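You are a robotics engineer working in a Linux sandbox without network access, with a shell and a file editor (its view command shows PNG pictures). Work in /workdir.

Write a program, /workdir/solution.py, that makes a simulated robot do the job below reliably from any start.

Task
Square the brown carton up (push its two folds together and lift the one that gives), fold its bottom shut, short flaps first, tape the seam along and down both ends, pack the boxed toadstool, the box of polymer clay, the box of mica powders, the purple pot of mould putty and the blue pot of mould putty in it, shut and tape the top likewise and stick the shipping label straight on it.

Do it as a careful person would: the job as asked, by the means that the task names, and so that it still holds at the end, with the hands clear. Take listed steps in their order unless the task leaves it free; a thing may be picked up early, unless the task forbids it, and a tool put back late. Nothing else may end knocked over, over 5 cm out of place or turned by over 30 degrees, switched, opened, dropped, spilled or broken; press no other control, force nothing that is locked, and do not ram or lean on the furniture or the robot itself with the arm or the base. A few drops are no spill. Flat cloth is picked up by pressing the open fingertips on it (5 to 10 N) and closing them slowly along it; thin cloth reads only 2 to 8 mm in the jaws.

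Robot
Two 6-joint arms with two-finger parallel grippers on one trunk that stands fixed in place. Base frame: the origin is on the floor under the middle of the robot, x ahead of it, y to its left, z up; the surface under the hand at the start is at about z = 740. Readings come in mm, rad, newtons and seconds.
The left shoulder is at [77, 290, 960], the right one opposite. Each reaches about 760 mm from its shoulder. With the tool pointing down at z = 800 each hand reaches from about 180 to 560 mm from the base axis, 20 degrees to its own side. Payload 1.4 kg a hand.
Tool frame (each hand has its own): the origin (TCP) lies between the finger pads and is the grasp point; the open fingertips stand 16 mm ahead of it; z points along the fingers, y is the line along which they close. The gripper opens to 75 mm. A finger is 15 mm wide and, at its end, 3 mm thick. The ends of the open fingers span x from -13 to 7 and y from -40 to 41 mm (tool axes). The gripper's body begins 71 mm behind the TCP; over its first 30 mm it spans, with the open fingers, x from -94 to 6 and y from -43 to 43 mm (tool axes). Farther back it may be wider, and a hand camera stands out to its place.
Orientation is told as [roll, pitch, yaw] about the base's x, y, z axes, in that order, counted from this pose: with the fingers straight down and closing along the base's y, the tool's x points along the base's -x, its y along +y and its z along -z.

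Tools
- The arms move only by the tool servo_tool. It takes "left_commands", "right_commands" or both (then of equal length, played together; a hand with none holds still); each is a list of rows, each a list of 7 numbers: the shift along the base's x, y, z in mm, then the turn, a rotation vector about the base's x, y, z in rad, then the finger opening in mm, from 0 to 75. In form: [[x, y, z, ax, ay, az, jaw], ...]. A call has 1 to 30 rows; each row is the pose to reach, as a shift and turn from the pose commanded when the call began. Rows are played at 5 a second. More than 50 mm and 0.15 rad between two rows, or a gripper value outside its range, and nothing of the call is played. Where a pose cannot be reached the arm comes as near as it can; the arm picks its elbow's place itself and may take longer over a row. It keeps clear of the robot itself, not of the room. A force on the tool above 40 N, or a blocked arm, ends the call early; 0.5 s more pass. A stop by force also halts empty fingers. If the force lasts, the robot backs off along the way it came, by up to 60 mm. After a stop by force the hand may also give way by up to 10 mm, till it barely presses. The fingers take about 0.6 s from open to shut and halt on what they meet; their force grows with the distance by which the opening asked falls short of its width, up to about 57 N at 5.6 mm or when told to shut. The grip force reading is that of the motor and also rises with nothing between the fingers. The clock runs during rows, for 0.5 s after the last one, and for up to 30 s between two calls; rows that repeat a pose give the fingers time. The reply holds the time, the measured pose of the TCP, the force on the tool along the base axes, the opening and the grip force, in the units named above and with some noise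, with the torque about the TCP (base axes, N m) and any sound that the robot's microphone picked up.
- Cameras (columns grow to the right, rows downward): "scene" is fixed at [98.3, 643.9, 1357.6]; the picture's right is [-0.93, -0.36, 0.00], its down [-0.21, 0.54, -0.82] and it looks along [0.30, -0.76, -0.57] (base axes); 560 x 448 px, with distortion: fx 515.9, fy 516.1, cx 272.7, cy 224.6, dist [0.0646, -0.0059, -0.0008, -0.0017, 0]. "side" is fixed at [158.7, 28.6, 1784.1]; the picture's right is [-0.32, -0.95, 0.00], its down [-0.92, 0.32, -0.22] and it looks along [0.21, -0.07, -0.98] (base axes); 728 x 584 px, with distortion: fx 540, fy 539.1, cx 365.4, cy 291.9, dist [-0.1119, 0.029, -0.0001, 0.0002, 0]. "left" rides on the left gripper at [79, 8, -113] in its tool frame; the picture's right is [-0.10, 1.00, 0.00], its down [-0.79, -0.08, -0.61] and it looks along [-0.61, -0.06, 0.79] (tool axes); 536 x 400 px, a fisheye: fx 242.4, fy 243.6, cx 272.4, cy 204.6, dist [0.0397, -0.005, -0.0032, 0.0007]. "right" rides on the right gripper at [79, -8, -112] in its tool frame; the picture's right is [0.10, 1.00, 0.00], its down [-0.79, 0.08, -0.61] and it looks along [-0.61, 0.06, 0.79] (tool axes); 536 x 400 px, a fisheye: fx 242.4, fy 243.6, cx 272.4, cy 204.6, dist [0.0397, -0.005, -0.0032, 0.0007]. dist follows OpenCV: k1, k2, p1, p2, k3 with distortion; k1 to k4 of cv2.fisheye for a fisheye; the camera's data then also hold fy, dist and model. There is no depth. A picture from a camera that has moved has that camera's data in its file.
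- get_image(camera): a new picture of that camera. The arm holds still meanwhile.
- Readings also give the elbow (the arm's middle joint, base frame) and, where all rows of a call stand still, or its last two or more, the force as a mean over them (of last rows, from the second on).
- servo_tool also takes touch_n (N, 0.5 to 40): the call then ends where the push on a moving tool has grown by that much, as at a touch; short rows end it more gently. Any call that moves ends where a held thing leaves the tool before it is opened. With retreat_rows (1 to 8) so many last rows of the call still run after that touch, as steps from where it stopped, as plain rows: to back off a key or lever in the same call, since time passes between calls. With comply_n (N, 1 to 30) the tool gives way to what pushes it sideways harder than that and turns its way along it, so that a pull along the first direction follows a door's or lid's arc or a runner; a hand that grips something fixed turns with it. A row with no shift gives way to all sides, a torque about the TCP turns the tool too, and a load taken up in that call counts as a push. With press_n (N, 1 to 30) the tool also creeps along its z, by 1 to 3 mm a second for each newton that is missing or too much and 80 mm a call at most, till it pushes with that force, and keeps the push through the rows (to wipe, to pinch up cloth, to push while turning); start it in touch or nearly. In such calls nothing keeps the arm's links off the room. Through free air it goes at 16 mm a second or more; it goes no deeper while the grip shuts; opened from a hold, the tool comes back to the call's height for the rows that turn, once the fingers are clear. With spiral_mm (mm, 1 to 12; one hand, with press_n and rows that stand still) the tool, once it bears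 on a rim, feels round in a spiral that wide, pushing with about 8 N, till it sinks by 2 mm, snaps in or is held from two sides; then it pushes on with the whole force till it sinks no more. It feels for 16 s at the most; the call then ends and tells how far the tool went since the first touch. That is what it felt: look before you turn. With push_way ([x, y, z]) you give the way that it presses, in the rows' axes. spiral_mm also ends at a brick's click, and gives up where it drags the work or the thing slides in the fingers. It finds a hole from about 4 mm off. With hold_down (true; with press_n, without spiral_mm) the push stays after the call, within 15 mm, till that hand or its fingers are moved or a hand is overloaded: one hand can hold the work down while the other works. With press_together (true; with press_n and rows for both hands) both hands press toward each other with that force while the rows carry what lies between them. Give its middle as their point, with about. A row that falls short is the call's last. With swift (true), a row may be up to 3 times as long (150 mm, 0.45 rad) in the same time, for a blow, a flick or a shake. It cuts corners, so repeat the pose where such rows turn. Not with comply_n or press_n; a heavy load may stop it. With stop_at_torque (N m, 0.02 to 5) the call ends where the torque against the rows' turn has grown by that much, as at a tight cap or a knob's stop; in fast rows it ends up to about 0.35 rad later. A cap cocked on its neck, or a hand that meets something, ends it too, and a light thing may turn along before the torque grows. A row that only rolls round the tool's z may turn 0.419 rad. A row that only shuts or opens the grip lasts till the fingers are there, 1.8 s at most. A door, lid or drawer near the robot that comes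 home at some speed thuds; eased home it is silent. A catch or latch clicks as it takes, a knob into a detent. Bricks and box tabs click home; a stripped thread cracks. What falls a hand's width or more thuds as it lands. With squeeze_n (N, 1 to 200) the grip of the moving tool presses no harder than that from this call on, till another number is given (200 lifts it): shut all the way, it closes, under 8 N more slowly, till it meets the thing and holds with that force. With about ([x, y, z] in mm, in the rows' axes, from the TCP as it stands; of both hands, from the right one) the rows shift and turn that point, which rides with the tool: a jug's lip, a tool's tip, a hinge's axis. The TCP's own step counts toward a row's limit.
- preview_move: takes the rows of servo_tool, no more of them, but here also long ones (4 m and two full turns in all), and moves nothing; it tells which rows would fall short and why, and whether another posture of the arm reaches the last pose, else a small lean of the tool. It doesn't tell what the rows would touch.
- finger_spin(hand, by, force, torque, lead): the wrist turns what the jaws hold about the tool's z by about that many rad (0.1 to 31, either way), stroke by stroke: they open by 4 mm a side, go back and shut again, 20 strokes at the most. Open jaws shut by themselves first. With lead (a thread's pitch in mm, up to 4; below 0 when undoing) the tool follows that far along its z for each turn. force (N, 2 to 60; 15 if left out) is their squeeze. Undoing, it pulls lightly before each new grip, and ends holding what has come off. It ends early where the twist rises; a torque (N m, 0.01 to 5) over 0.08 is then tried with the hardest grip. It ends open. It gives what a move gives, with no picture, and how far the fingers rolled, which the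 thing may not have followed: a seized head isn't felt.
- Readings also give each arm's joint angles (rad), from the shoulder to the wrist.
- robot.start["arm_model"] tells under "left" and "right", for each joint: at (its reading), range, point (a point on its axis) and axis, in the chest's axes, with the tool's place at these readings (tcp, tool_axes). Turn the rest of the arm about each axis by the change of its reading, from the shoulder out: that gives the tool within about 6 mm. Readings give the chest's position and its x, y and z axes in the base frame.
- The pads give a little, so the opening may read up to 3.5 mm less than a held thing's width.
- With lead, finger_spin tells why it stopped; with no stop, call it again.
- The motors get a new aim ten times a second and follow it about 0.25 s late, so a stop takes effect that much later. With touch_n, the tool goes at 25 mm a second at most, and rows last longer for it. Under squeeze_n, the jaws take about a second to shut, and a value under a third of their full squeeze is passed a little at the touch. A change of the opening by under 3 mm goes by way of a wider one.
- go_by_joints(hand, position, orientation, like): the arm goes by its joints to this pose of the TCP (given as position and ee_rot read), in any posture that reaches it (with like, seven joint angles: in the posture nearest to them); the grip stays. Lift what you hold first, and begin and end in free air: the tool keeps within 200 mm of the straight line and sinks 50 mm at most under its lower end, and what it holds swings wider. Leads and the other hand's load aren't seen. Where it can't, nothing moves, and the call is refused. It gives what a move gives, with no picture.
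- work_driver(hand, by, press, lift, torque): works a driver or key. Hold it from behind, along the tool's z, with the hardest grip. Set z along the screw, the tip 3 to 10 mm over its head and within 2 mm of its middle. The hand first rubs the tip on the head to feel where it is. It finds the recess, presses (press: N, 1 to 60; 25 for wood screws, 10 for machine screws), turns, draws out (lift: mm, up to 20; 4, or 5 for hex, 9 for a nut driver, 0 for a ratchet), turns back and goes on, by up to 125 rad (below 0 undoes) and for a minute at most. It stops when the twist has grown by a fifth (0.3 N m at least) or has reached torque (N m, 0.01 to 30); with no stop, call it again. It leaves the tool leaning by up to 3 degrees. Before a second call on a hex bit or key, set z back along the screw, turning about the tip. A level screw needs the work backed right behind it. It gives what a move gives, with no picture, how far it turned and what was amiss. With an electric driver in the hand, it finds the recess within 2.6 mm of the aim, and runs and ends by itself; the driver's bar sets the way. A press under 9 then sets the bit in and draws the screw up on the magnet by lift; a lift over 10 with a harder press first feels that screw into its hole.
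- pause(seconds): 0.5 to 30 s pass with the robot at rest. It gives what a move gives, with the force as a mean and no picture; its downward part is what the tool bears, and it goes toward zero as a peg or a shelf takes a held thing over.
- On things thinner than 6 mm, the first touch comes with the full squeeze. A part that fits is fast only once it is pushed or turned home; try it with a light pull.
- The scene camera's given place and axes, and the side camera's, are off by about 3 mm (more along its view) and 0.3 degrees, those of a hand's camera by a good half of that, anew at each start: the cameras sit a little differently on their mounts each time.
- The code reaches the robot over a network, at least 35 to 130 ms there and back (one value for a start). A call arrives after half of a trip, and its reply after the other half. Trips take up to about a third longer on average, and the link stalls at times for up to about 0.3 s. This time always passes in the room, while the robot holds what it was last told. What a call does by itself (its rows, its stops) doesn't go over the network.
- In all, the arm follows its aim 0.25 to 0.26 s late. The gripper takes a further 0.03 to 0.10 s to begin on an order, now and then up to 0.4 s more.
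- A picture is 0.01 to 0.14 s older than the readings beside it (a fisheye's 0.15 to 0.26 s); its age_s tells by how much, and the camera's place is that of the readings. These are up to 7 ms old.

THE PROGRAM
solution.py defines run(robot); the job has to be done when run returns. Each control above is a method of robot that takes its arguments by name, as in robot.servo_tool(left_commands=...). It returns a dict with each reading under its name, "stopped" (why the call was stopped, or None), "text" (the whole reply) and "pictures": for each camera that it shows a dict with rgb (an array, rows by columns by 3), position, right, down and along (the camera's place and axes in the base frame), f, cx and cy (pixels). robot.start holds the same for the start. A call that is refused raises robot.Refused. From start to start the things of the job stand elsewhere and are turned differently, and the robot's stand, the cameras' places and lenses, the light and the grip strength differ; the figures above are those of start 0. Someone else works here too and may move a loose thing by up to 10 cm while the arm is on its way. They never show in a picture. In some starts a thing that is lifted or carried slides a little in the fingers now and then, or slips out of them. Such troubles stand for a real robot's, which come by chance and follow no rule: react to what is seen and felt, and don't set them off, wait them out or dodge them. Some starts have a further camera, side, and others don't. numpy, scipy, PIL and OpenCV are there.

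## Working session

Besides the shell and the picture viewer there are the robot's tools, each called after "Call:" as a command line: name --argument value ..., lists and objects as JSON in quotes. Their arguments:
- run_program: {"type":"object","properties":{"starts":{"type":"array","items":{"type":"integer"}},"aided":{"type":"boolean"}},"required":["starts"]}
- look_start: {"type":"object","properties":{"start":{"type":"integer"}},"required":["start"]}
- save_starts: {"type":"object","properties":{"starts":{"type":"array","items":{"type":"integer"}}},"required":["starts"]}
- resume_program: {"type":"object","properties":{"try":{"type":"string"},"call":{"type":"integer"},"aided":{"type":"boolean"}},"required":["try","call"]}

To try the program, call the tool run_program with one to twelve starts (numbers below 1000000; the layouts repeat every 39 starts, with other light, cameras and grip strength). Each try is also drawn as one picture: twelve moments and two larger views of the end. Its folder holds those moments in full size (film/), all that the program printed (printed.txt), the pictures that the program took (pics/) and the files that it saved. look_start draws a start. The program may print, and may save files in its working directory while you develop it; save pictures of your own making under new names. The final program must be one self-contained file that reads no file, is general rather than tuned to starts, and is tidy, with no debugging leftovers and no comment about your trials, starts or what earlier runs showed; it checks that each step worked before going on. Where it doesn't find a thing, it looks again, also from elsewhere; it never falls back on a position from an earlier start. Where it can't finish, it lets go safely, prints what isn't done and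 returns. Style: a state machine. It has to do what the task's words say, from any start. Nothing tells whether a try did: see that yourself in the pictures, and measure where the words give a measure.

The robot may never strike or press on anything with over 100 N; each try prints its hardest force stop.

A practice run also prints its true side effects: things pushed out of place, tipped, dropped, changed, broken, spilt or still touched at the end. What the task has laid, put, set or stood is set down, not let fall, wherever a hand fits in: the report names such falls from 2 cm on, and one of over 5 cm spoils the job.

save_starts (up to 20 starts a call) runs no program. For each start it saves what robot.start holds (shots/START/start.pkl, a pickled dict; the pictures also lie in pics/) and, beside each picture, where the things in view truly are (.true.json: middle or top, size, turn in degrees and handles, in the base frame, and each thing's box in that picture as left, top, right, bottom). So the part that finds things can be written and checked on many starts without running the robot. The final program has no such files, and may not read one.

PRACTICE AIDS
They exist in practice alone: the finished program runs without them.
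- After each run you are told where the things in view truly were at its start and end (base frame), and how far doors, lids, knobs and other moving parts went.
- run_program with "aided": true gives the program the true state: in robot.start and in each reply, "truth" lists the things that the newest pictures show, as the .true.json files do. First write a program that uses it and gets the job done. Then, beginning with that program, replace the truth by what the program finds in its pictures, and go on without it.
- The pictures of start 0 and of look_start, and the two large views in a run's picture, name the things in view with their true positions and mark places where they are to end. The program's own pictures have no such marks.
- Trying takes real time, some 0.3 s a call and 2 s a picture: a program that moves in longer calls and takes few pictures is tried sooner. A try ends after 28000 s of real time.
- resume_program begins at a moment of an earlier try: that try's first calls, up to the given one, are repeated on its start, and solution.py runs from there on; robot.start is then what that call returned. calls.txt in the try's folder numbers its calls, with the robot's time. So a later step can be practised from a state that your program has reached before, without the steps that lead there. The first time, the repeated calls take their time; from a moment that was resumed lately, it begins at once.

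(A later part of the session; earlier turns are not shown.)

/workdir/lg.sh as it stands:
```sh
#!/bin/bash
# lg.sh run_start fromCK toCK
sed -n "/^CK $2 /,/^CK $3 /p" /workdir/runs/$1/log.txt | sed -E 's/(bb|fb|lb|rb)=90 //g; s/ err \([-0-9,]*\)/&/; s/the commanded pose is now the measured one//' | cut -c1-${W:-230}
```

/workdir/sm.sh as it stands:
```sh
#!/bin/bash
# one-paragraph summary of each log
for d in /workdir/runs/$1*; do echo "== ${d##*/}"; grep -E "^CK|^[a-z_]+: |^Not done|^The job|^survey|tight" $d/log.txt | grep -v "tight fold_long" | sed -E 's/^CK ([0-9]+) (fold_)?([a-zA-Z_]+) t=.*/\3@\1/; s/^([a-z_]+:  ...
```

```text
truly, at the start (base frame, mm): brown carton middle [355.0, -15.0, 742.0], turned -90.0 degrees; boxed toadstool middle [274.0, 254.0, 761.0], turned -87.0 degrees; brown carton inside top [310.0, -15.0, 818.0], turned -90.0 degrees; box of polymer clay middle [363.0, 221.0, 757.0], turned 0.0 degrees; box of mica powders middle [520.0, 55.0, 756.0], turned -101.0 degrees; pot of mould putty middle [222.0, 141.0, 761.0], turned -67.0 degrees; pot of mould putty middle [492.0, 224.0, 761.0], turned 179.0 degrees; shipping label middle [525.0, -335.0, 815.0], turned -90.0 degrees; red tape gun middle [319.0, -428.0, 769.0], turned 6.0 degrees; brown carton left wall middle [355.0, 15.0, 748.0], turned to 2.0 degrees (shut 90.0, open 0.0); brown carton left bottom flap middle [270.0, 15.0, 748.0], turned to 0.0 degrees (shut 90.0, open 0.0); brown carton left top flap middle [440.0, 15.0, 748.0], turned to 0.0 degrees (shut 90.0, open 0.0); brown carton front bottom flap middle [266.0, -15.0, 742.0], turned to 0.0 degrees (shut 90.0, open 0.0); brown carton right bottom flap middle [270.0, -195.0, 744.0], turned to -0.0 degrees (shut 90.0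, open 0.0); brown carton right wall middle [355.0, -195.0, 744.0], turned to 2.0 degrees (shut 90.0, open 0.0); label feeder middle [551.0, -335.0, 777.0], turned -90.0 degrees
truly, at the end (base frame, mm): brown carton middle [463.0, -65.0, 792.0], turned -49.0 degrees; shipping label middle [431.0, -100.0, 845.0], turned 41.0 degrees; brown carton left top flap middle [362.0, -65.0, 839.0], turned to 89.9 degrees (shut 90.0, open 0.0); brown carton front top flap middle [435.0, -91.0, 843.0], turned to 90.2 degrees (shut 90.0, open 0.0); brown carton right top flap middle [452.0, -170.0, 839.0], turned to 89.9 degrees (shut 90.0, open 0.0); brown carton back top flap middle [379.0, -145.0, 843.0], turned to 89.9 degrees (shut 90.0, open 0.0); brown carton left wall middle [336.0, -38.0, 792.0], turned to 88.4 degrees (shut 90.0, open 0.0); brown carton right wall middle [478.0, -198.0, 792.0], turned to 88.4 degrees (shut 90.0, open 0.0); brown carton back wall middle [351.0, -170.0, 792.0], turned to 91.6 degrees (shut 90.0, open 0.0); brown carton front bottom flap middle [435.0, -91.0, 742.0], turned to 90.0 degrees (shut 90.0, open 0.0); label feeder middle [551.0, -335.0, 777.0], turned -90.0 degrees; red tape gun middle [322.0, -430.0, 769.0], turned 6.0 degrees; leaflet middle [674.0, 70.0, 873.0], turned -90.0 degrees
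truly, parts that move: brown carton left wall turns from 90 (shut) to 0 (open) degrees: 2 at the start, 2 to 135 on the way, 88.4 at the end; brown carton left bottom flap turns from 90 (shut) to 0 (open) degrees: 0 at the start, 0 to 147.9 on the way, 89.7 at the end; brown carton left top flap turns from 90 (shut) to 0 (open) degrees: 0 at the start, -16.4 to 130 on the way, 89.9 at the end; brown carton front bottom flap turns from 90 (shut) to 0 (open) degrees: 0 at the start, -5.2 to 90.3 on the way, 90 at the end; brown carton right bottom flap turns from 90 (shut) to 0 (open) degrees: -0 at the start, -1.5 to 132.3 on the way, 89.7 at the end; brown carton right wall turns from 90 (shut) to 0 (open) degrees: 2 at the start, 2 to 135 on the way, 88.4 at the end; brown carton back wall turns from 90 (shut) to 0 (open) degrees: 178 at the start, 45 to 178 on the way, 91.6 at the end; brown carton back bottom flap turns from 90 (shut) to 0 (open) degrees: 0 at the start, -20.9 to 90.3 on the way, 90 at the end

start 24: the program ran to its end; ended at 1613 s after 995 calls; force stops 0; side effects: none; picture: runs/087_start24/film.png
truly, at the start (base frame, mm): brown carton middle [433.0, -85.0, 742.0], turned -94.0 degrees; boxed toadstool middle [407.0, 109.0, 761.0], turned 115.0 degrees; brown carton inside top [389.0, -82.0, 818.0], turned -94.0 degrees; box of polymer clay middle [267.0, 111.0, 757.0], turned -53.0 degrees; box of mica powders middle [528.0, 75.0, 756.0], turned 31.0 degrees; pot of mould putty middle [431.0, 239.0, 761.0], turned -49.0 degrees; pot of mould putty middle [303.0, 224.0, 761.0], turned 139.0 degrees; shipping label middle [604.0, -411.0, 815.0], turned -102.0 degrees; brown carton back bottom flap middle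 [334.0, -228.0, 751.0], turned to 0.0 degrees (shut 90.0, open 0.0); brown carton back wall middle [423.0, -234.0, 751.0], turned to 178.0 degrees (shut 90.0, open 0.0); brown carton front bottom flap middle [344.0, -79.0, 742.0], turned to 0.0 degrees (shut 90.0, open 0.0); brown carton left bottom flap middle [350.0, -49.0, 748.0], turned to 0.0 degrees (shut 90.0, open 0.0); brown carton left wall middle [435.0, -55.0, 748.0], turned to 2.0 degrees (shut 90.0, open 0.0); brown carton back top flap middle [512.0, -240.0, 751.0], turned to 0.0 degrees (shut 90.0, open 0.0); brown carton front top flap middle [522.0, -91.0, 742.0], turned to 0.0 degrees (shut 90.0, open 0.0); brown carton left top flap middle [520.0, -60.0, 748.0], turned to 0.0 degrees (shut 90.0, open 0.0)
truly, at the end (base frame, mm): brown carton middle [492.0, -52.0, 792.0], turned -47.0 degrees; shipping label middle [475.0, -84.0, 845.0], turned 44.0 degrees; brown carton left top flap middle [392.0, -55.0, 839.0], turned to 89.9 degrees (shut 90.0, open 0.0); brown carton front top flap middle [464.0, -78.0, 843.0], turned to 90.2 degrees (shut 90.0, open 0.0); brown carton right top flap middle [484.0, -157.0, 839.0], turned to 89.9 degrees (shut 90.0, open 0.0); brown carton back top flap middle [411.0, -134.0, 843.0], turned to 89.7 degrees (shut 90.0, open 0.0); brown carton left wall middle [365.0, -28.0, 792.0], turned to 88.2 degrees (shut 90.0, open 0.0); brown carton right wall middle [510.0, -184.0, 792.0], turned to 88.2 degrees (shut 90.0, open 0.0); brown carton back wall middle [383.0, -160.0, 792.0], turned to 91.8 degrees (shut 90.0, open 0.0); red tape gun middle [381.0, -467.0, 769.0], turned 8.0 degrees; label feeder middle [629.0, -416.0, 777.0], turned -102.0 degrees;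 leaflet middle [724.0, -32.0, 873.0], turned -94.0 degrees
truly, parts that move: brown carton back bottom flap turns from 90 (shut) to 0 (open) degrees: 0 at the start, -18.7 to 90.3 on the way, 90 at the end; brown carton back wall turns from 90 (shut) to 0 (open) degrees: 178 at the start, 45 to 178 on the way, 91.8 at the end; brown carton front bottom flap turns from 90 (shut) to 0 (open) degrees: 0 at the start, -2.8 to 90.3 on the way, 90 at the end; brown carton left bottom flap turns from 90 (shut) to 0 (open) degrees: 0 at the start, 0 to 153.6 on the way, 89.7 at the end; brown carton left wall turns from 90 (shut) to 0 (open) degrees: 2 at the start, 2 to 135 on the way, 88.2 at the end; brown carton back top flap turns from 90 (shut) to 0 (open) degrees: 0 at the start, -4.2 to 90.3 on the way, 89.7 at the end; brown carton front top flap turns from 90 (shut) to 0 (open) degrees: 0 at the start, -14.9 to 90.3 on the way, 90.2 at the end; brown carton left top flap turns from 90 (shut) to 0 (open) degrees: 0 at the start, -16.2 to 130 on the way, 89.9 at the end

start 25: the program ran to its end; ended at 1560 s after 918 calls; force stops 0; side effects: none; picture: runs/087_start25/film.png
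truly, at the start (base frame, mm): brown carton middle [368.0, -195.0, 742.0], turned -87.0 degrees; boxed toadstool middle [608.0, -139.0, 761.0], turned -127.0 degrees; brown carton inside top [323.0, -197.0, 818.0], turned -87.0 degrees; box of polymer clay middle [600.0, -3.0, 757.0], turned 58.0 degrees; box of mica powders middle [500.0, 105.0, 756.0], turned -123.0 degrees; pot of mould putty middle [502.0, -11.0, 761.0], turned 87.0 degrees; pot of mould putty middle [409.0, 6.0, 761.0], turned -21.0 degrees; shipping label middle [692.0, -447.0, 815.0], turned -60.0 degrees; brown carton back bottom flap middle [288.0, -350.0, 751.0], turned to 0.0 degrees (shut 90.0, open 0.0); brown carton front bottom flap middle [279.0, -200.0, 742.0], turned to 0.0 degrees (shut 90.0, open 0.0); brown carton left bottom flap middle [281.0, -170.0, 748.0], turned to 0.0 degrees (shut 90.0, open 0.0); brown carton back wall middle [377.0, -344.0, 751.0], turned to 178.0 degrees (shut 90.0, open 0.0); brown carton left wall middle [366.0, -165.0, 748.0], turned to 2.0 degrees (shut 90.0, open 0.0); brown carton back top flap middle [465.0, -339.0, 751.0], turned to 0.0 degrees (shut 90.0, open 0.0); brown carton front top flap middle [456.0, -189.0, 742.0], turned to 0.0 degrees (shut 90.0, open 0.0); brown carton left top flap middle [451.0, -159.0, 748.0], turned to 0.0 degrees (shut 90.0, open 0.0)
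truly, at the end (base frame, mm): brown carton middle [484.0, -153.0, 792.0], turned -52.0 degrees; shipping label middle [451.0, -185.0, 845.0], turned 38.0 degrees; brown carton right top flap middle [465.0, -257.0, 839.0], turned to 89.9 degrees (shut 90.0, open 0.0); red tape gun middle [431.0, -533.0, 769.0], turned 18.0 degrees; brown carton right wall middle [489.0, -287.0, 792.0], turned to 88.1 degrees (shut 90.0, open 0.0); brown carton back top flap middle [395.0, -227.0, 843.0], turned to 89.9 degrees (shut 90.0, open 0.0); brown carton back wall middle [365.0, -251.0, 792.0], turned to 91.9 degrees (shut 90.0, open 0.0); brown carton left top flap middle [383.0, -147.0, 839.0], turned to 89.9 degrees (shut 90.0, open 0.0); brown carton front top flap middle [454.0, -176.0, 843.0], turned to 90.2 degrees (shut 90.0, open 0.0); brown carton left wall middle [359.0, -117.0, 792.0], turned to 88.1 degrees (shut 90.0, open 0.0); label feeder middle [715.0, -434.0, 777.0], turned -60.0 degrees; leaflet middle [793.0, -41.0, 873.0], turned -90.0 degrees
truly, parts that move: brown carton back bottom flap turns from 90 (shut) to 0 (open) degrees: 0 at the start, -21.1 to 90.3 on the way, 90 at the end; brown carton front bottom flap turns from 90 (shut) to 0 (open) degrees: 0 at the start, -3.4 to 90.3 on the way, 90 at the end; brown carton left bottom flap turns from 90 (shut) to 0 (open) degrees: 0 at the start, 0 to 149.4 on the way, 89.7 at the end; brown carton back wall turns from 90 (shut) to 0 (open) degrees: 178 at the start, 45 to 178 on the way, 91.9 at the end; brown carton left wall turns from 90 (shut) to 0 (open) degrees: 2 at the start, 2 to 135 on the way, 88.1 at the end; brown carton back top flap turns from 90 (shut) to 0 (open) degrees: 0 at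 the start, -6.4 to 90.3 on the way, 89.9 at the end; brown carton front top flap turns from 90 (shut) to 0 (open) degrees: 0 at the start, -21.3 to 90.3 on the way, 90.2 at the end; brown carton left top flap turns from 90 (shut) to 0 (open) degrees: 0 at the start, -11.3 to 130.1 on the way, 89.9 at the end

start 26: the program ran to its end; ended at 1795 s after 1067 calls; force stops 0; side effects: none; picture: runs/087_start26/film.png
truly, at the start (base frame, mm): boxed toadstool middle [543.0, 32.0, 761.0], turned 176.0 degrees; brown carton inside top [460.0, -115.0, 818.0], turned -90.0 degrees; box of polymer clay middle [473.0, 188.0, 757.0], turned 48.0 degrees; box of mica powders middle [613.0, 130.0, 756.0], turned -18.0 degrees; pot of mould putty middle [369.0, 52.0, 761.0], turned -94.0 degrees; pot of mould putty middle [372.0, 168.0, 761.0], turned 102.0 degrees; shipping label middle [675.0, -435.0, 815.0], turned -90.0 degrees; brown carton back bottom flap middle [416.0, -265.0, 751.0], turned to 0.0 degrees (shut 90.0, open 0.0); brown carton front bottom flap middle [416.0, -115.0, 742.0], turned to 0.0 degrees (shut 90.0, open 0.0); brown carton left bottom flap middle [420.0, -85.0, 748.0], turned to 0.0 degrees (shut 90.0, open 0.0); brown carton back wall middle [505.0, -265.0, 751.0], turned to 178.0 degrees (shut 90.0, open 0.0); brown carton left wall middle [505.0, -85.0, 748.0], turned to 2.0 degrees (shut 90.0, open 0.0); brown carton back top flap middle [594.0, -265.0, 751.0], turned to 0.0 degrees (shut 90.0, open 0.0); brown carton front top flap middle [594.0, -115.0, 742.0], turned to 0.0 degrees (shut 90.0, open 0.0); brown carton left top flap middle [590.0, -85.0, 748.0], turned to 0.0 degrees (shut 90.0, open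 0.0); red tape gun middle [469.0, -528.0, 769.0], turned 6.0 degrees
truly, at the end (base frame, mm): brown carton middle [532.0, -90.0, 792.0], turned -47.0 degrees; shipping label middle [503.0, -122.0, 846.0], turned 43.0 degrees; brown carton right top flap middle [524.0, -195.0, 839.0], turned to 89.9 degrees (shut 90.0, open 0.0); brown carton back top flap middle [451.0, -172.0, 843.0], turned to 89.9 degrees (shut 90.0, open 0.0); brown carton left top flap middle [432.0, -93.0, 839.0], turned to 89.9 degrees (shut 90.0, open 0.0); brown carton front top flap middle [504.0, -116.0, 843.0], turned to 90.2 degrees (shut 90.0, open 0.0); brown carton left wall middle [405.0, -66.0, 792.0], turned to 88.3 degrees (shut 90.0, open 0.0); brown carton right wall middle [550.0, -222.0, 792.0], turned to 88.3 degrees (shut 90.0, open 0.0); brown carton back wall middle [423.0, -198.0, 792.0], turned to 91.7 degrees (shut 90.0, open 0.0); label feeder middle [701.0, -435.0, 777.0], turned -90.0 degrees; red tape gun middle [474.0, -537.0, 769.0], turned 6.0 degrees
truly, parts that move: brown carton back bottom flap turns from 90 (shut) to 0 (open) degrees: 0 at the start, -18 to 90.3 on the way, 90 at the end; brown carton front bottom flap turns from 90 (shut) to 0 (open) degrees: 0 at the start, -3.4 to 90.3 on the way, 90 at the end; brown carton left bottom flap turns from 90 (shut) to 0 (open) degrees: 0 at the start, 0 to 152.5 on the way, 89.7 at the end; brown carton back wall turns from 90 (shut) to 0 (open) degrees: 178 at the start, 45 to 178 on the way, 91.7 at the end; brown carton left wall turns from 90 (shut) to 0 (open) degrees: 2 at the start, 2 to 135 on the way, 88.3 at the end; brown carton back top flap turns from 90 (shut) to 0 (open) degrees: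 0 at the start, -8.4 to 90.3 on the way, 89.9 at the end; brown carton front top flap turns from 90 (shut) to 0 (open) degrees: 0 at the start, -1.8 to 90.3 on the way, 90.2 at the end; brown carton left top flap turns from 90 (shut) to 0 (open) degrees: 0 at the start, -13.1 to 130 on the way, 89.9 at the end

start 27: the program ran to its end; ended at 1464 s after 872 calls; force stops 0; side effects: none; picture: runs/087_start27/film.png
truly, at the start (base frame, mm): brown carton middle [449.0, -164.0, 742.0], turned -95.0 degrees; boxed toadstool middle [463.0, 16.0, 761.0], turned -62.0 degrees; brown carton inside top [405.0, -160.0, 818.0], turned -95.0 degrees; box of polymer clay middle [467.0, 123.0, 757.0], turned -98.0 degrees; box of mica powders middle [567.0, 25.0, 756.0], turned -9.0 degrees; pot of mould putty middle [582.0, 136.0, 761.0], turned -73.0 degrees; pot of mould putty middle [270.0, 35.0, 761.0], turned -114.0 degrees; shipping label middle [686.0, -394.0, 815.0], turned -72.0 degrees; brown carton back bottom flap middle [347.0, -305.0, 751.0], turned to 0.0 degrees (shut 90.0, open 0.0); brown carton back wall middle [435.0, -313.0, 751.0], turned to 178.0 degrees (shut 90.0, open 0.0); brown carton front bottom flap middle [361.0, -156.0, 742.0], turned to 0.0 degrees (shut 90.0, open 0.0); brown carton left bottom flap middle [367.0, -126.0, 748.0], turned to 0.0 degrees (shut 90.0, open 0.0); brown carton left wall middle [452.0, -134.0, 748.0], turned to 2.0 degrees (shut 90.0, open 0.0); brown carton back top flap middle [524.0, -321.0, 751.0], turned to 0.0 degrees (shut 90.0, open 0.0); brown carton front top flap middle [537.0, -172.0, 742.0], turned to 0.0 degrees (shut 90.0, open 0.0); brown carton left top flap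 middle [536.0, -142.0, 748.0], turned to 0.0 degrees (shut 90.0, open 0.0)
truly, at the end (base frame, mm): brown carton middle [471.0, -158.0, 792.0], turned -56.0 degrees; shipping label middle [440.0, -187.0, 845.0], turned 34.0 degrees; brown carton right top flap middle [446.0, -260.0, 839.0], turned to 89.9 degrees (shut 90.0, open 0.0); brown carton back top flap middle [378.0, -226.0, 843.0], turned to 89.8 degrees (shut 90.0, open 0.0); brown carton right wall middle [468.0, -291.0, 792.0], turned to 88.2 degrees (shut 90.0, open 0.0); brown carton left top flap middle [371.0, -145.0, 839.0], turned to 89.9 degrees (shut 90.0, open 0.0); brown carton front top flap middle [439.0, -179.0, 843.0], turned to 90.2 degrees (shut 90.0, open 0.0); brown carton back wall middle [346.0, -248.0, 792.0], turned to 91.8 degrees (shut 90.0, open 0.0); brown carton left wall middle [348.0, -114.0, 792.0], turned to 88.2 degrees (shut 90.0, open 0.0); red tape gun middle [388.0, -552.0, 769.0], turned 8.0 degrees; label feeder middle [711.0, -386.0, 777.0], turned -72.0 degrees; leaflet middle [776.0, -62.0, 873.0], turned -89.0 degrees
truly, parts that move: brown carton back bottom flap turns from 90 (shut) to 0 (open) degrees: 0 at the start, -19 to 90.3 on the way, 90 at the end; brown carton back wall turns from 90 (shut) to 0 (open) degrees: 178 at the start, 45 to 178 on the way, 91.8 at the end; brown carton front bottom flap turns from 90 (shut) to 0 (open) degrees: 0 at the start, -4.2 to 90.3 on the way, 90 at the end; brown carton left bottom flap turns from 90 (shut) to 0 (open) degrees: 0 at the start, 0 to 153.5 on the way, 89.7 at the end; brown carton left wall turns from 90 (shut) to 0 (open) degrees: 2 at the start, 2 to 135 on the way, 88.2 at the end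; brown carton back top flap turns from 90 (shut) to 0 (open) degrees: 0 at the start, -6.6 to 90.3 on the way, 89.8 at the end; brown carton front top flap turns from 90 (shut) to 0 (open) degrees: 0 at the start, -8.7 to 90.3 on the way, 90.2 at the end; brown carton left top flap turns from 90 (shut) to 0 (open) degrees: 0 at the start, -15.9 to 130.1 on the way, 89.9 at the end

start 28: the program ran to its end; ended at 1672 s after 1084 calls; force stops 0; side effects: none; picture: runs/087_start28/film.png
truly, at the start (base frame, mm): brown carton middle [405.0, -15.0, 742.0], turned -90.0 degrees; boxed toadstool middle [584.0, 251.0, 761.0], turned -96.0 degrees; brown carton inside top [360.0, -15.0, 818.0], turned -90.0 degrees; box of polymer clay middle [500.0, 251.0, 757.0], turned -13.0 degrees; box of mica powders middle [410.0, 179.0, 756.0], turned 46.0 degrees; pot of mould putty middle [575.0, 142.0, 761.0], turned -143.0 degrees; pot of mould putty middle [282.0, 227.0, 761.0], turned -163.0 degrees; shipping label middle [575.0, -335.0, 815.0], turned -90.0 degrees; red tape gun middle [369.0, -428.0, 769.0], turned 6.0 degrees; short wall middle [495.0, -725.0, 785.0], turned -90.0 degrees; label feeder middle [601.0, -335.0, 777.0], turned -90.0 degrees; short wall middle [537.0, -725.0, 785.0], turned -90.0 degrees; brown carton right bottom flap middle [320.0, -195.0, 744.0], turned to -0.0 degrees (shut 90.0, open 0.0); brown carton right wall middle [405.0, -195.0, 744.0], turned to 2.0 degrees (shut 90.0, open 0.0); long wall middle [579.0, -725.0, 785.0], turned -90.0 degrees; brown carton back bottom flap middle [316.0, -165.0, 751.0], turned to 0.0 degrees (shut 90.0, open 0.0)
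truly, at the end (base frame, mm): brown carton middle [488.0, -50.0, 792.0], turned -52.0 degrees; shipping label middle [458.0, -81.0, 845.0], turned 38.0 degrees; brown carton right top flap middle [471.0, -154.0, 839.0], turned to 89.9 degrees (shut 90.0, open 0.0); brown carton back top flap middle [400.0, -124.0, 843.0], turned to 89.8 degrees (shut 90.0, open 0.0); brown carton right wall middle [495.0, -183.0, 792.0], turned to 88.3 degrees (shut 90.0, open 0.0); brown carton front top flap middle [458.0, -74.0, 843.0], turned to 90.2 degrees (shut 90.0, open 0.0); brown carton left top flap middle [388.0, -44.0, 839.0], turned to 89.9 degrees (shut 90.0, open 0.0); brown carton back wall middle [370.0, -148.0, 792.0], turned to 91.7 degrees (shut 90.0, open 0.0); brown carton left wall middle [363.0, -15.0, 792.0], turned to 88.3 degrees (shut 90.0, open 0.0); leaflet middle [724.0, 70.0, 873.0], turned -90.0 degrees; label feeder middle [601.0, -335.0, 777.0], turned -90.0 degrees; red tape gun middle [367.0, -430.0, 769.0], turned 5.0 degrees
truly, parts that move: brown carton right bottom flap turns from 90 (shut) to 0 (open) degrees: -0 at the start, -0.3 to 133.2 on the way, 89.7 at the end; brown carton right wall turns from 90 (shut) to 0 (open) degrees: 2 at the start, 2 to 135 on the way, 88.3 at the end; brown carton back bottom flap turns from 90 (shut) to 0 (open) degrees: 0 at the start, -19.8 to 90.3 on the way, 90 at the end; brown carton left bottom flap turns from 90 (shut) to 0 (open) degrees: 0 at the start, 0 to 150.7 on the way, 89.7 at the end; brown carton left wall turns from 90 (shut) to 0 (open) degrees: 2 at the start, 2 to 135 on the way, 88.3 at the end; brown carton front bottom flap turns from 90 (shut) to 0 (open) degrees: 0 at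 the start, -2 to 90.3 on the way, 90 at the end; brown carton back wall turns from 90 (shut) to 0 (open) degrees: 178 at the start, 45 to 178 on the way, 91.7 at the end; brown carton back top flap turns from 90 (shut) to 0 (open) degrees: 0 at the start, -5.9 to 90.3 on the way, 89.8 at the end

start 29: the program ran to its end; ended at 376 s after 245 calls; force stops 0; side effects: none; picture: runs/087_start29/film.png
truly, at the start (base frame, mm): brown carton middle [505.0, -165.0, 742.0], turned -90.0 degrees; boxed toadstool middle [475.0, 139.0, 761.0], turned -97.0 degrees; brown carton inside top [460.0, -165.0, 818.0], turned -90.0 degrees; box of polymer clay middle [381.0, 106.0, 757.0], turned -102.0 degrees; box of mica powders middle [529.0, 40.0, 756.0], turned -66.0 degrees; pot of mould putty middle [432.0, -3.0, 761.0], turned -177.0 degrees; pot of mould putty middle [597.0, 129.0, 761.0], turned -74.0 degrees; shipping label middle [675.0, -485.0, 815.0], turned -90.0 degrees; brown carton left bottom flap middle [420.0, -135.0, 748.0], turned to 0.0 degrees (shut 90.0, open 0.0); brown carton front bottom flap middle [416.0, -165.0, 742.0], turned to 0.0 degrees (shut 90.0, open 0.0); brown carton back bottom flap middle [416.0, -315.0, 751.0], turned to 0.0 degrees (shut 90.0, open 0.0); brown carton left wall middle [505.0, -135.0, 748.0], turned to 2.0 degrees (shut 90.0, open 0.0); brown carton back wall middle [505.0, -315.0, 751.0], turned to 178.0 degrees (shut 90.0, open 0.0); brown carton left top flap middle [590.0, -135.0, 748.0], turned to 0.0 degrees (shut 90.0, open 0.0); brown carton front top flap middle [594.0, -165.0, 742.0], turned to 0.0 degrees (shut 90.0, open 0.0); brown carton back top flap middle [594.0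, -315.0, 751.0], turned to 0.0 degrees (shut 90.0, open 0.0)
truly, at the end (base frame, mm): brown carton middle [505.0, -165.0, 742.0], turned -90.0 degrees; boxed toadstool middle [475.0, 139.0, 761.0], turned -97.0 degrees; brown carton inside top [460.0, -165.0, 818.0], turned -90.0 degrees; box of polymer clay middle [381.0, 106.0, 757.0], turned -102.0 degrees; box of mica powders middle [529.0, 40.0, 756.0], turned -66.0 degrees; pot of mould putty middle [432.0, -3.0, 761.0], turned -177.0 degrees; pot of mould putty middle [597.0, 129.0, 761.0], turned -74.0 degrees; shipping label middle [675.0, -485.0, 815.0], turned -90.0 degrees; brown carton right bottom flap middle [420.0, -345.0, 744.0], turned to -0.0 degrees (shut 90.0, open 0.0); brown carton back bottom flap middle [416.0, -315.0, 751.0], turned to 0.0 degrees (shut 90.0, open 0.0); red tape gun middle [469.0, -578.0, 769.0], turned 6.0 degrees; brown carton back wall middle [505.0, -315.0, 751.0], turned to 178.0 degrees (shut 90.0, open 0.0)
truly, parts that move: brown carton left bottom flap turns from 90 (shut) to 0 (open) degrees: 0 at the start, 0 to 0 on the way, 0 at the end; brown carton front bottom flap turns from 90 (shut) to 0 (open) degrees: 0 at the start, 0 to 0 on the way, 0 at the end; brown carton back bottom flap turns from 90 (shut) to 0 (open) degrees: 0 at the start, 0 to 0 on the way, 0 at the end; brown carton left wall turns from 90 (shut) to 0 (open) degrees: 2 at the start, 2 to 2 on the way, 2 at the end; brown carton back wall turns from 90 (shut) to 0 (open) degrees: 178 at the start, 178 to 178 on the way, 178 at the end; brown carton left top flap turns from 90 (shut) to 0 (open) degrees: 0 at the start, 0 to 0 on the way, 0 at the end; brown carton front top flap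 turns from 90 (shut) to 0 (open) degrees: 0 at the start, 0 to 0 on the way, 0 at the end; brown carton back top flap turns from 90 (shut) to 0 (open) degrees: 0 at the start, 0 to 0 on the way, 0 at the end

start 30: the program ran to its end; ended at 1539 s after 955 calls; force stops 0; side effects: none; picture: runs/087_start30/film.png
truly, at the start (base frame, mm): brown carton middle [497.0, -77.0, 742.0], turned -94.0 degrees; boxed toadstool middle [435.0, 94.0, 761.0], turned -176.0 degrees; brown carton inside top [453.0, -74.0, 818.0], turned -94.0 degrees; box of polymer clay middle [443.0, 186.0, 757.0], turned 115.0 degrees; box of mica powders middle [562.0, 236.0, 756.0], turned 164.0 degrees; pot of mould putty middle [299.0, 103.0, 761.0], turned -135.0 degrees; pot of mould putty middle [531.0, 105.0, 761.0], turned 89.0 degrees; shipping label middle [648.0, -348.0, 815.0], turned -103.0 degrees; red tape gun middle [404.0, -471.0, 769.0], turned -3.0 degrees; brown carton right bottom flap middle [400.0, -251.0, 744.0], turned to -0.0 degrees (shut 90.0, open 0.0); brown carton back bottom flap middle [398.0, -221.0, 751.0], turned to 0.0 degrees (shut 90.0, open 0.0); brown carton right wall middle [484.0, -257.0, 744.0], turned to 2.0 degrees (shut 90.0, open 0.0); short wall middle [545.0, -775.0, 785.0], turned -90.0 degrees; brown carton back wall middle [487.0, -227.0, 751.0], turned to 178.0 degrees (shut 90.0, open 0.0); short wall middle [587.0, -775.0, 785.0], turned -90.0 degrees; label feeder middle [674.0, -354.0, 777.0], turned -103.0 degrees
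truly, at the end (base frame, mm): brown carton middle [491.0, -44.0, 792.0], turned -50.0 degrees; shipping label middle [455.0, -73.0, 845.0], turned -139.0 degrees; brown carton right top flap middle [476.0, -148.0, 839.0], turned to 89.9 degrees (shut 90.0, open 0.0); brown carton back top flap middle [404.0, -121.0, 843.0], turned to 89.9 degrees (shut 90.0, open 0.0); brown carton right wall middle [501.0, -177.0, 792.0], turned to 88.4 degrees (shut 90.0, open 0.0); brown carton front top flap middle [461.0, -68.0, 843.0], turned to 90.2 degrees (shut 90.0, open 0.0); brown carton left top flap middle [390.0, -41.0, 839.0], turned to 89.9 degrees (shut 90.0, open 0.0); brown carton back wall middle [375.0, -145.0, 792.0], turned to 91.6 degrees (shut 90.0, open 0.0); brown carton left wall middle [364.0, -12.0, 792.0], turned to 88.4 degrees (shut 90.0, open 0.0); leaflet middle [734.0, 63.0, 873.0], turned -90.0 degrees; red tape gun middle [403.0, -472.0, 769.0], turned -4.0 degrees; label feeder middle [674.0, -354.0, 777.0], turned -103.0 degrees
truly, parts that move: brown carton right bottom flap turns from 90 (shut) to 0 (open) degrees: -0 at the start, -2.7 to 131.9 on the way, 89.7 at the end; brown carton back bottom flap turns from 90 (shut) to 0 (open) degrees: 0 at the start, -18 to 90.3 on the way, 90 at the end; brown carton right wall turns from 90 (shut) to 0 (open) degrees: 2 at the start, 2 to 135 on the way, 88.4 at the end; brown carton back wall turns from 90 (shut) to 0 (open) degrees: 178 at the start, 45 to 178 on the way, 91.6 at the end; brown carton left bottom flap turns from 90 (shut) to 0 (open) degrees: 0 at the start, 0 to 151.4 on the way, 89.7 at the end; brown carton front bottom flap turns from 90 (shut) to 0 (open) degrees: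 0 at the start, -3.1 to 90.3 on the way, 90 at the end; brown carton back top flap turns from 90 (shut) to 0 (open) degrees: 0 at the start, -8.5 to 90.3 on the way, 89.9 at the end; brown carton left wall turns from 90 (shut) to 0 (open) degrees: 2 at the start, 2 to 135 on the way, 88.4 at the end

start 31: the program ran to its end; ended at 1520 s after 957 calls; force stops 1, the hardest at 40 N; side effects: none; picture: runs/087_start31/film.png
truly, at the start (base frame, mm): brown carton middle [405.0, -115.0, 742.0], turned -90.0 degrees; boxed toadstool middle [436.0, 38.0, 761.0], turned 92.0 degrees; brown carton inside top [360.0, -115.0, 818.0], turned -90.0 degrees; box of polymer clay middle [448.0, 154.0, 757.0], turned 28.0 degrees; box of mica powders middle [566.0, 56.0, 756.0], turned -118.0 degrees; pot of mould putty middle [345.0, 72.0, 761.0], turned 33.0 degrees; pot of mould putty middle [251.0, 128.0, 761.0], turned -91.0 degrees; shipping label middle [575.0, -435.0, 815.0], turned -90.0 degrees; brown carton back bottom flap middle [316.0, -265.0, 751.0], turned to 0.0 degrees (shut 90.0, open 0.0); brown carton back wall middle [405.0, -265.0, 751.0], turned to 178.0 degrees (shut 90.0, open 0.0); brown carton front bottom flap middle [316.0, -115.0, 742.0], turned to 0.0 degrees (shut 90.0, open 0.0); brown carton left bottom flap middle [320.0, -85.0, 748.0], turned to 0.0 degrees (shut 90.0, open 0.0); brown carton left wall middle [405.0, -85.0, 748.0], turned to 2.0 degrees (shut 90.0, open 0.0); brown carton back top flap middle [494.0, -265.0, 751.0], turned to 0.0 degrees (shut 90.0, open 0.0); brown carton front top flap middle [494.0, -115.0, 742.0], turned to 0.0 degrees (shut 90.0, open 0.0); brown carton left top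 flap middle [490.0, -85.0, 748.0], turned to 0.0 degrees (shut 90.0, open 0.0)
truly, at the end (base frame, mm): brown carton middle [422.0, -119.0, 792.0], turned -55.0 degrees; shipping label middle [392.0, -148.0, 845.0], turned 35.0 degrees; brown carton right top flap middle [398.0, -222.0, 839.0], turned to 89.9 degrees (shut 90.0, open 0.0); brown carton left top flap middle [322.0, -108.0, 839.0], turned to 89.9 degrees (shut 90.0, open 0.0); brown carton back top flap middle [330.0, -189.0, 843.0], turned to 89.9 degrees (shut 90.0, open 0.0); brown carton front top flap middle [391.0, -141.0, 843.0], turned to 90.2 degrees (shut 90.0, open 0.0); brown carton right wall middle [421.0, -253.0, 792.0], turned to 88.3 degrees (shut 90.0, open 0.0); brown carton left wall middle [299.0, -77.0, 792.0], turned to 88.3 degrees (shut 90.0, open 0.0); brown carton back wall middle [298.0, -210.0, 792.0], turned to 91.7 degrees (shut 90.0, open 0.0); red tape gun middle [371.0, -530.0, 769.0], turned 6.0 degrees; label feeder middle [601.0, -435.0, 777.0], turned -90.0 degrees; leaflet middle [724.0, -30.0, 873.0], turned -90.0 degrees
truly, parts that move: brown carton back bottom flap turns from 90 (shut) to 0 (open) degrees: 0 at the start, -21 to 90.3 on the way, 90 at the end; brown carton back wall turns from 90 (shut) to 0 (open) degrees: 178 at the start, 45 to 178 on the way, 91.7 at the end; brown carton front bottom flap turns from 90 (shut) to 0 (open) degrees: 0 at the start, -4.4 to 90.3 on the way, 90 at the end; brown carton left bottom flap turns from 90 (shut) to 0 (open) degrees: 0 at the start, 0 to 149.8 on the way, 89.7 at the end; brown carton left wall turns from 90 (shut) to 0 (open) degrees: 2 at the start, 2 to 135 on the way, 88.3 at the end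; brown carton back top flap turns from 90 (shut) to 0 (open) degrees: 0 at the start, -4.4 to 90.3 on the way, 89.9 at the end; brown carton front top flap turns from 90 (shut) to 0 (open) degrees: 0 at the start, -20.9 to 90.3 on the way, 90.2 at the end; brown carton left top flap turns from 90 (shut) to 0 (open) degrees: 0 at the start, -18.5 to 130 on the way, 89.9 at the end
```

```bash
cd /workdir && cp -r src old/src_v9 && ./sm.sh 087 | sed -E 's/^survey ([^ ]* [^ ]* [^ ]*)( \([-0-9,]*\))*/\1/; s/(pack@[0-9]+ )+(pack@[0-9]+ )/pack.. \2/g; s/park_gun@[0-9]+ square/square/; s/finish@[0-9]+ None@[0-9]+//; s/; the commanded pose is now the measured one//g' | grep -v '^$'; cut -c1-250 runs/087_start29/log.txt | head
```

```text
== 087_start20
(413,-117,98) (-4,-3,1,0) 0.73 square@101 stand_up@133 short@153 place_carton@183 place_carton@202 place_carton@220 short@241 place_carton@273 place_carton@293 short@311 short@345 tight fold_short_flap 1663 right -0.04 long@386 press@425 tape@439 [[tape: the tape does not take]] recover@461 tape@511 [[tape: stopped in row 10 (right hand): the held thing left the tool]] recover@557 park_gun@614 turn_over@642 stand_up@674 flare@696 pack.. pack@928 short@960 short@991 long@1021 press@1057 tape@1070 take_label@1127 lay_label@1147 smooth_label@1171 return_gun@1202  The job is done. 
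== 087_start21
(493,-167,93) (-5,6,0,0) 0.67 square@101 stand_up@135 short@155 short@187 long@220 press@255 tape@266 turn_over@328 stand_up@352 flare@370 pack.. pack@536 [[pack: stopped in row 2 (right hand): the held thing left the tool]] recover@551 pack.. pack@641 short@679 short@710 long@742 press@777 tape@788 take_label@846 lay_label@867 smooth_label@895 return_gun@922  The job is done. 
== 087_start22
(416,-233,98) (-3,3,0,0) 0.75 square@102 stand_up@136 short@156 short@192 long@229 press@270 tape@281 turn_over@335 flare@355 place_carton@383 pack.. pack@514 [[pack: the purple pot of mould putty has moved]] recover@524 pack.. pack@606 [[pack: the blue pot of mould putty has slid in the fingers]] recover@625 pack@661 short@702 short@732 long@763 press@797 tape@808 [[tape: an arm comes too near the robot itself]] recover@849 take_label@886 lay_label@906 smooth_label@931 return_gun@959  The job is done. 
== 087_start23
(358,-89,90) (4,0,0,0) 0.66 square@99 stand_up@132 short@154 short@188 long@224 press@264 tape@275 [[tape: an arm comes too near the robot itself]] recover@313 turn_over@375 stand_up@404 flare@426 pack.. pack@626 [[pack: the blue pot of mould putty has moved]] recover@634 pack@660 short@699 short@729 long@759 press@795 tape@806 take_label@867 lay_label@886 smooth_label@913 return_gun@944  The job is done. 
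== 087_start24
(424,-153,86) (-4,6,0,0) 0.74 square@103 stand_up@136 short@154 short@185 short@221 long@253 press@292 tape@303 turn_over@364 stand_up@391 flare@409 pack.. pack@573 [[pack: the blue pot of mould putty has moved]] recover@581 pack.. pack@691 short@729 short@760 long@793 press@829 tape@840 take_label@900 lay_label@920 smooth_label@946 return_gun@977  The job is done. 
== 087_start25
(371,-267,93) (-1,2,0,0) 0.78 square@98 stand_up@133 short@154 short@189 short@228 long@264 press@303 tape@314 turn_over@368 stand_up@398 tight stand_up 1599 left 0.07 flare@419 pack.. pack@608 short@650 short@684 long@720 press@759 tape@770 take_label@824 lay_label@843 smooth_label@869 return_gun@896  The job is done. 
== 087_start26
(507,-185,90) (2,5,0,0) 0.79 square@100 stand_up@135 short@153 short@185 long@216 [[fold_long_flaps: stopped in row 11 (left hand): the arm was blocked]] recover@232 long@285 press@319 tape@330 turn_over@390 flare@408 place_carton@441 flare@461 place_carton@493 pack@512 [[pack: the box of polymer clay has slid in the fingers]] recover@532 pack.. pack@769 short@808 short@839 long@869 press@904 tape@917 take_label@976 lay_label@996 smooth_label@1021 return_gun@1048  The job is done. 
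== 087_start27
(439,-233,84) (-3,5,0,0) 0.75 square@102 stand_up@137 short@156 short@188 long@228 press@269 tape@280 turn_over@334 flare@354 pack.. pack@584 short@621 short@651 long@682 press@716 tape@727 take_label@786 lay_label@804 smooth_label@827 return_gun@854  The job is done. 
== 087_start28
(403,-85,90) (-1,4,0,0) 0.81 square@101 stand_up@134 short@153 short@183 long@218 press@254 tape@265 turn_over@327 stand_up@354 flare@377 pack.. pack@444 [[pack: the boxed toadstool has moved]] recover@450 pack.. pack@607 [[pack: the purple pot of mould putty has moved]] recover@614 pack.. pack@661 short@698 short@728 long@760 press@795 tape@808 [[tape: the tape gun has slipped]] recover@828 press@860 tape@873 [[tape: the tape gun has slipped]] recover@893 press@925 tape@938 take_label@997 lay_label@1015 smooth_label@1039 return_gun@1066  The job is done. 
== 087_start29
[[survey: not everything is to be seen]] recover@79 survey@83 [[survey: not everything is to be seen]] recover@159 survey@163 [[survey: not everything is to be seen]] recover@241 survey@245 None@245 Not done: squaring the carton, shuttin 
== 087_start30
(493,-151,85) (2,0,0,0) 0.75 square@100 stand_up@134 short@152 short@182 long@216 press@252 tape@265 turn_over@324 flare@342 pack.. pack@577 short@616 short@646 long@679 press@714 tape@727 take_label@785 lay_label@802 smooth_label@824 return_gun@851 [[return_gun: the tape gun has moved]] recover@869 park_gun@885 [[park_gun: stopped in row 1 (right hand): the held thing left the tool]] recover@898 park_gun@914 return_gun@937  The job is done. 
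== 087_start31
(404,-185,90) (0,5,0,0) 0.76 square@101 stand_up@134 short@154 short@184 long@214 press@250 tape@261 turn_over@323 stand_up@350 flare@371 [[flare_flaps: the carton has moved]] recover@391 place_carton@425 flare@443 pack.. pack@610 short@646 short@677 long@707 press@743 tape@756 take_label@815 [[take_label: stopped in row 8 (right hand): the force on the tool passed its limit at 40 N (the readings are from after the stop)]] recover@838 take_label@861 lay_label@881 smooth_label@908 return_gun@939  The job is done. 
survey: not everything is to be seen
TROUBLE [('survey', 1439)]  615/709/0% 1505/1596/0% 791/927/0% 354/492/6% 302/379/0% 357/512/0% 354/545/1% 170/360/4%
0 trouble  (505,-165,742|90,0) l(0,1,3)w75 r(0,1,-1)w75 
CK 79 recover t=113
CK 83 survey t=127
survey: not everything is to be seen
TROUBLE [('survey', 1439)]  622/720/0% 1716/1848/0% 764/909/0% 334/458/4% 337/434/0% 385/568/0% 343/540/2% 184/361/6%
1 trouble  (505,-165,742|90,0) l(-1,0,2)w75 r(0,0,0)w75 
CK 159 recover t=233
CK 163 survey t=249
```

```bash
cd /workdir && ls && wc -l src/* && cat final.sh mk.sh sm.sh f.sh
```

```text
all.sh
dev
f.sh
final.sh
l.sh
lg.sh
lib0.py
mk.sh
old
pics
runs
shots
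sm.sh
solution.py
src
start0
syn
   240 src/10_geometry.py
   309 src/20_arm.py
   286 src/30_things.py
   332 src/40_eyes.py
   975 src/50_job.py
  2142 total
#!/bin/bash
cd /workdir; cat src/*.py | grep -v '# DEBUG$' > solution.py; python3 -c "import solution" && python3 -m pyflakes solution.py 2>/dev/null; wc -l solution.py
#!/bin/bash
# mk.sh [checkpoint.pkl]; env X=extra file, FIRST, LAST, N, CAMS, HYB=1, D=checkpoint for the dry run only
cd /workdir; cat src/*.py dev/debug.py $X > solution.py
echo "FIRST='$FIRST'; LAST='$LAST'; MAXREC=${R:-3}" >> solution.py
if [ -n "$CAMS" ]; then echo "CAMS='$CAMS'.split()" >> solution.py; fi
if [ -n "$1" ]; then echo "STATE='$(base64 -w0 $1)'" >> solution.py; fi
if [ -n "$1$D" ]; then python3 dev/dry.py ${D:-$1} 2>&1 | tail -${N:-3}; else python3 -c "import solution" && echo built; fi
#!/bin/bash
# one-paragraph summary of each log
for d in /workdir/runs/$1*; do echo "== ${d##*/}"; grep -E "^CK|^[a-z_]+: |^Not done|^The job|^survey|tight" $d/log.txt | grep -v "tight fold_long" | sed -E 's/^CK ([0-9]+) (fold_)?([a-zA-Z_]+) t=.*/\3@\1/; s/^([a-z_]+: .*)/[[\1]]/; s/_flaps?@/@/; s/press_long/press/; s/(Not done.{30}).*/\1/' | tr -s ' \n' ' ' | cut -c1-1500; echo; done
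#!/bin/bash
/workdir/lg.sh "$@" | sed -E 's/ guess / g/; s/ err \([-0-9,]*\)//; s/; *$//' | grep -v -E "tight|^[0-9]+ recover (clay|toad|pow|purple|blue).*[0-9]%* *$" | sed -E "s/\('(move|play|follow)', [0-9]+\),? ?//g; s/stopped in rstopped.*//" | cut -c1-${W:-190}
```

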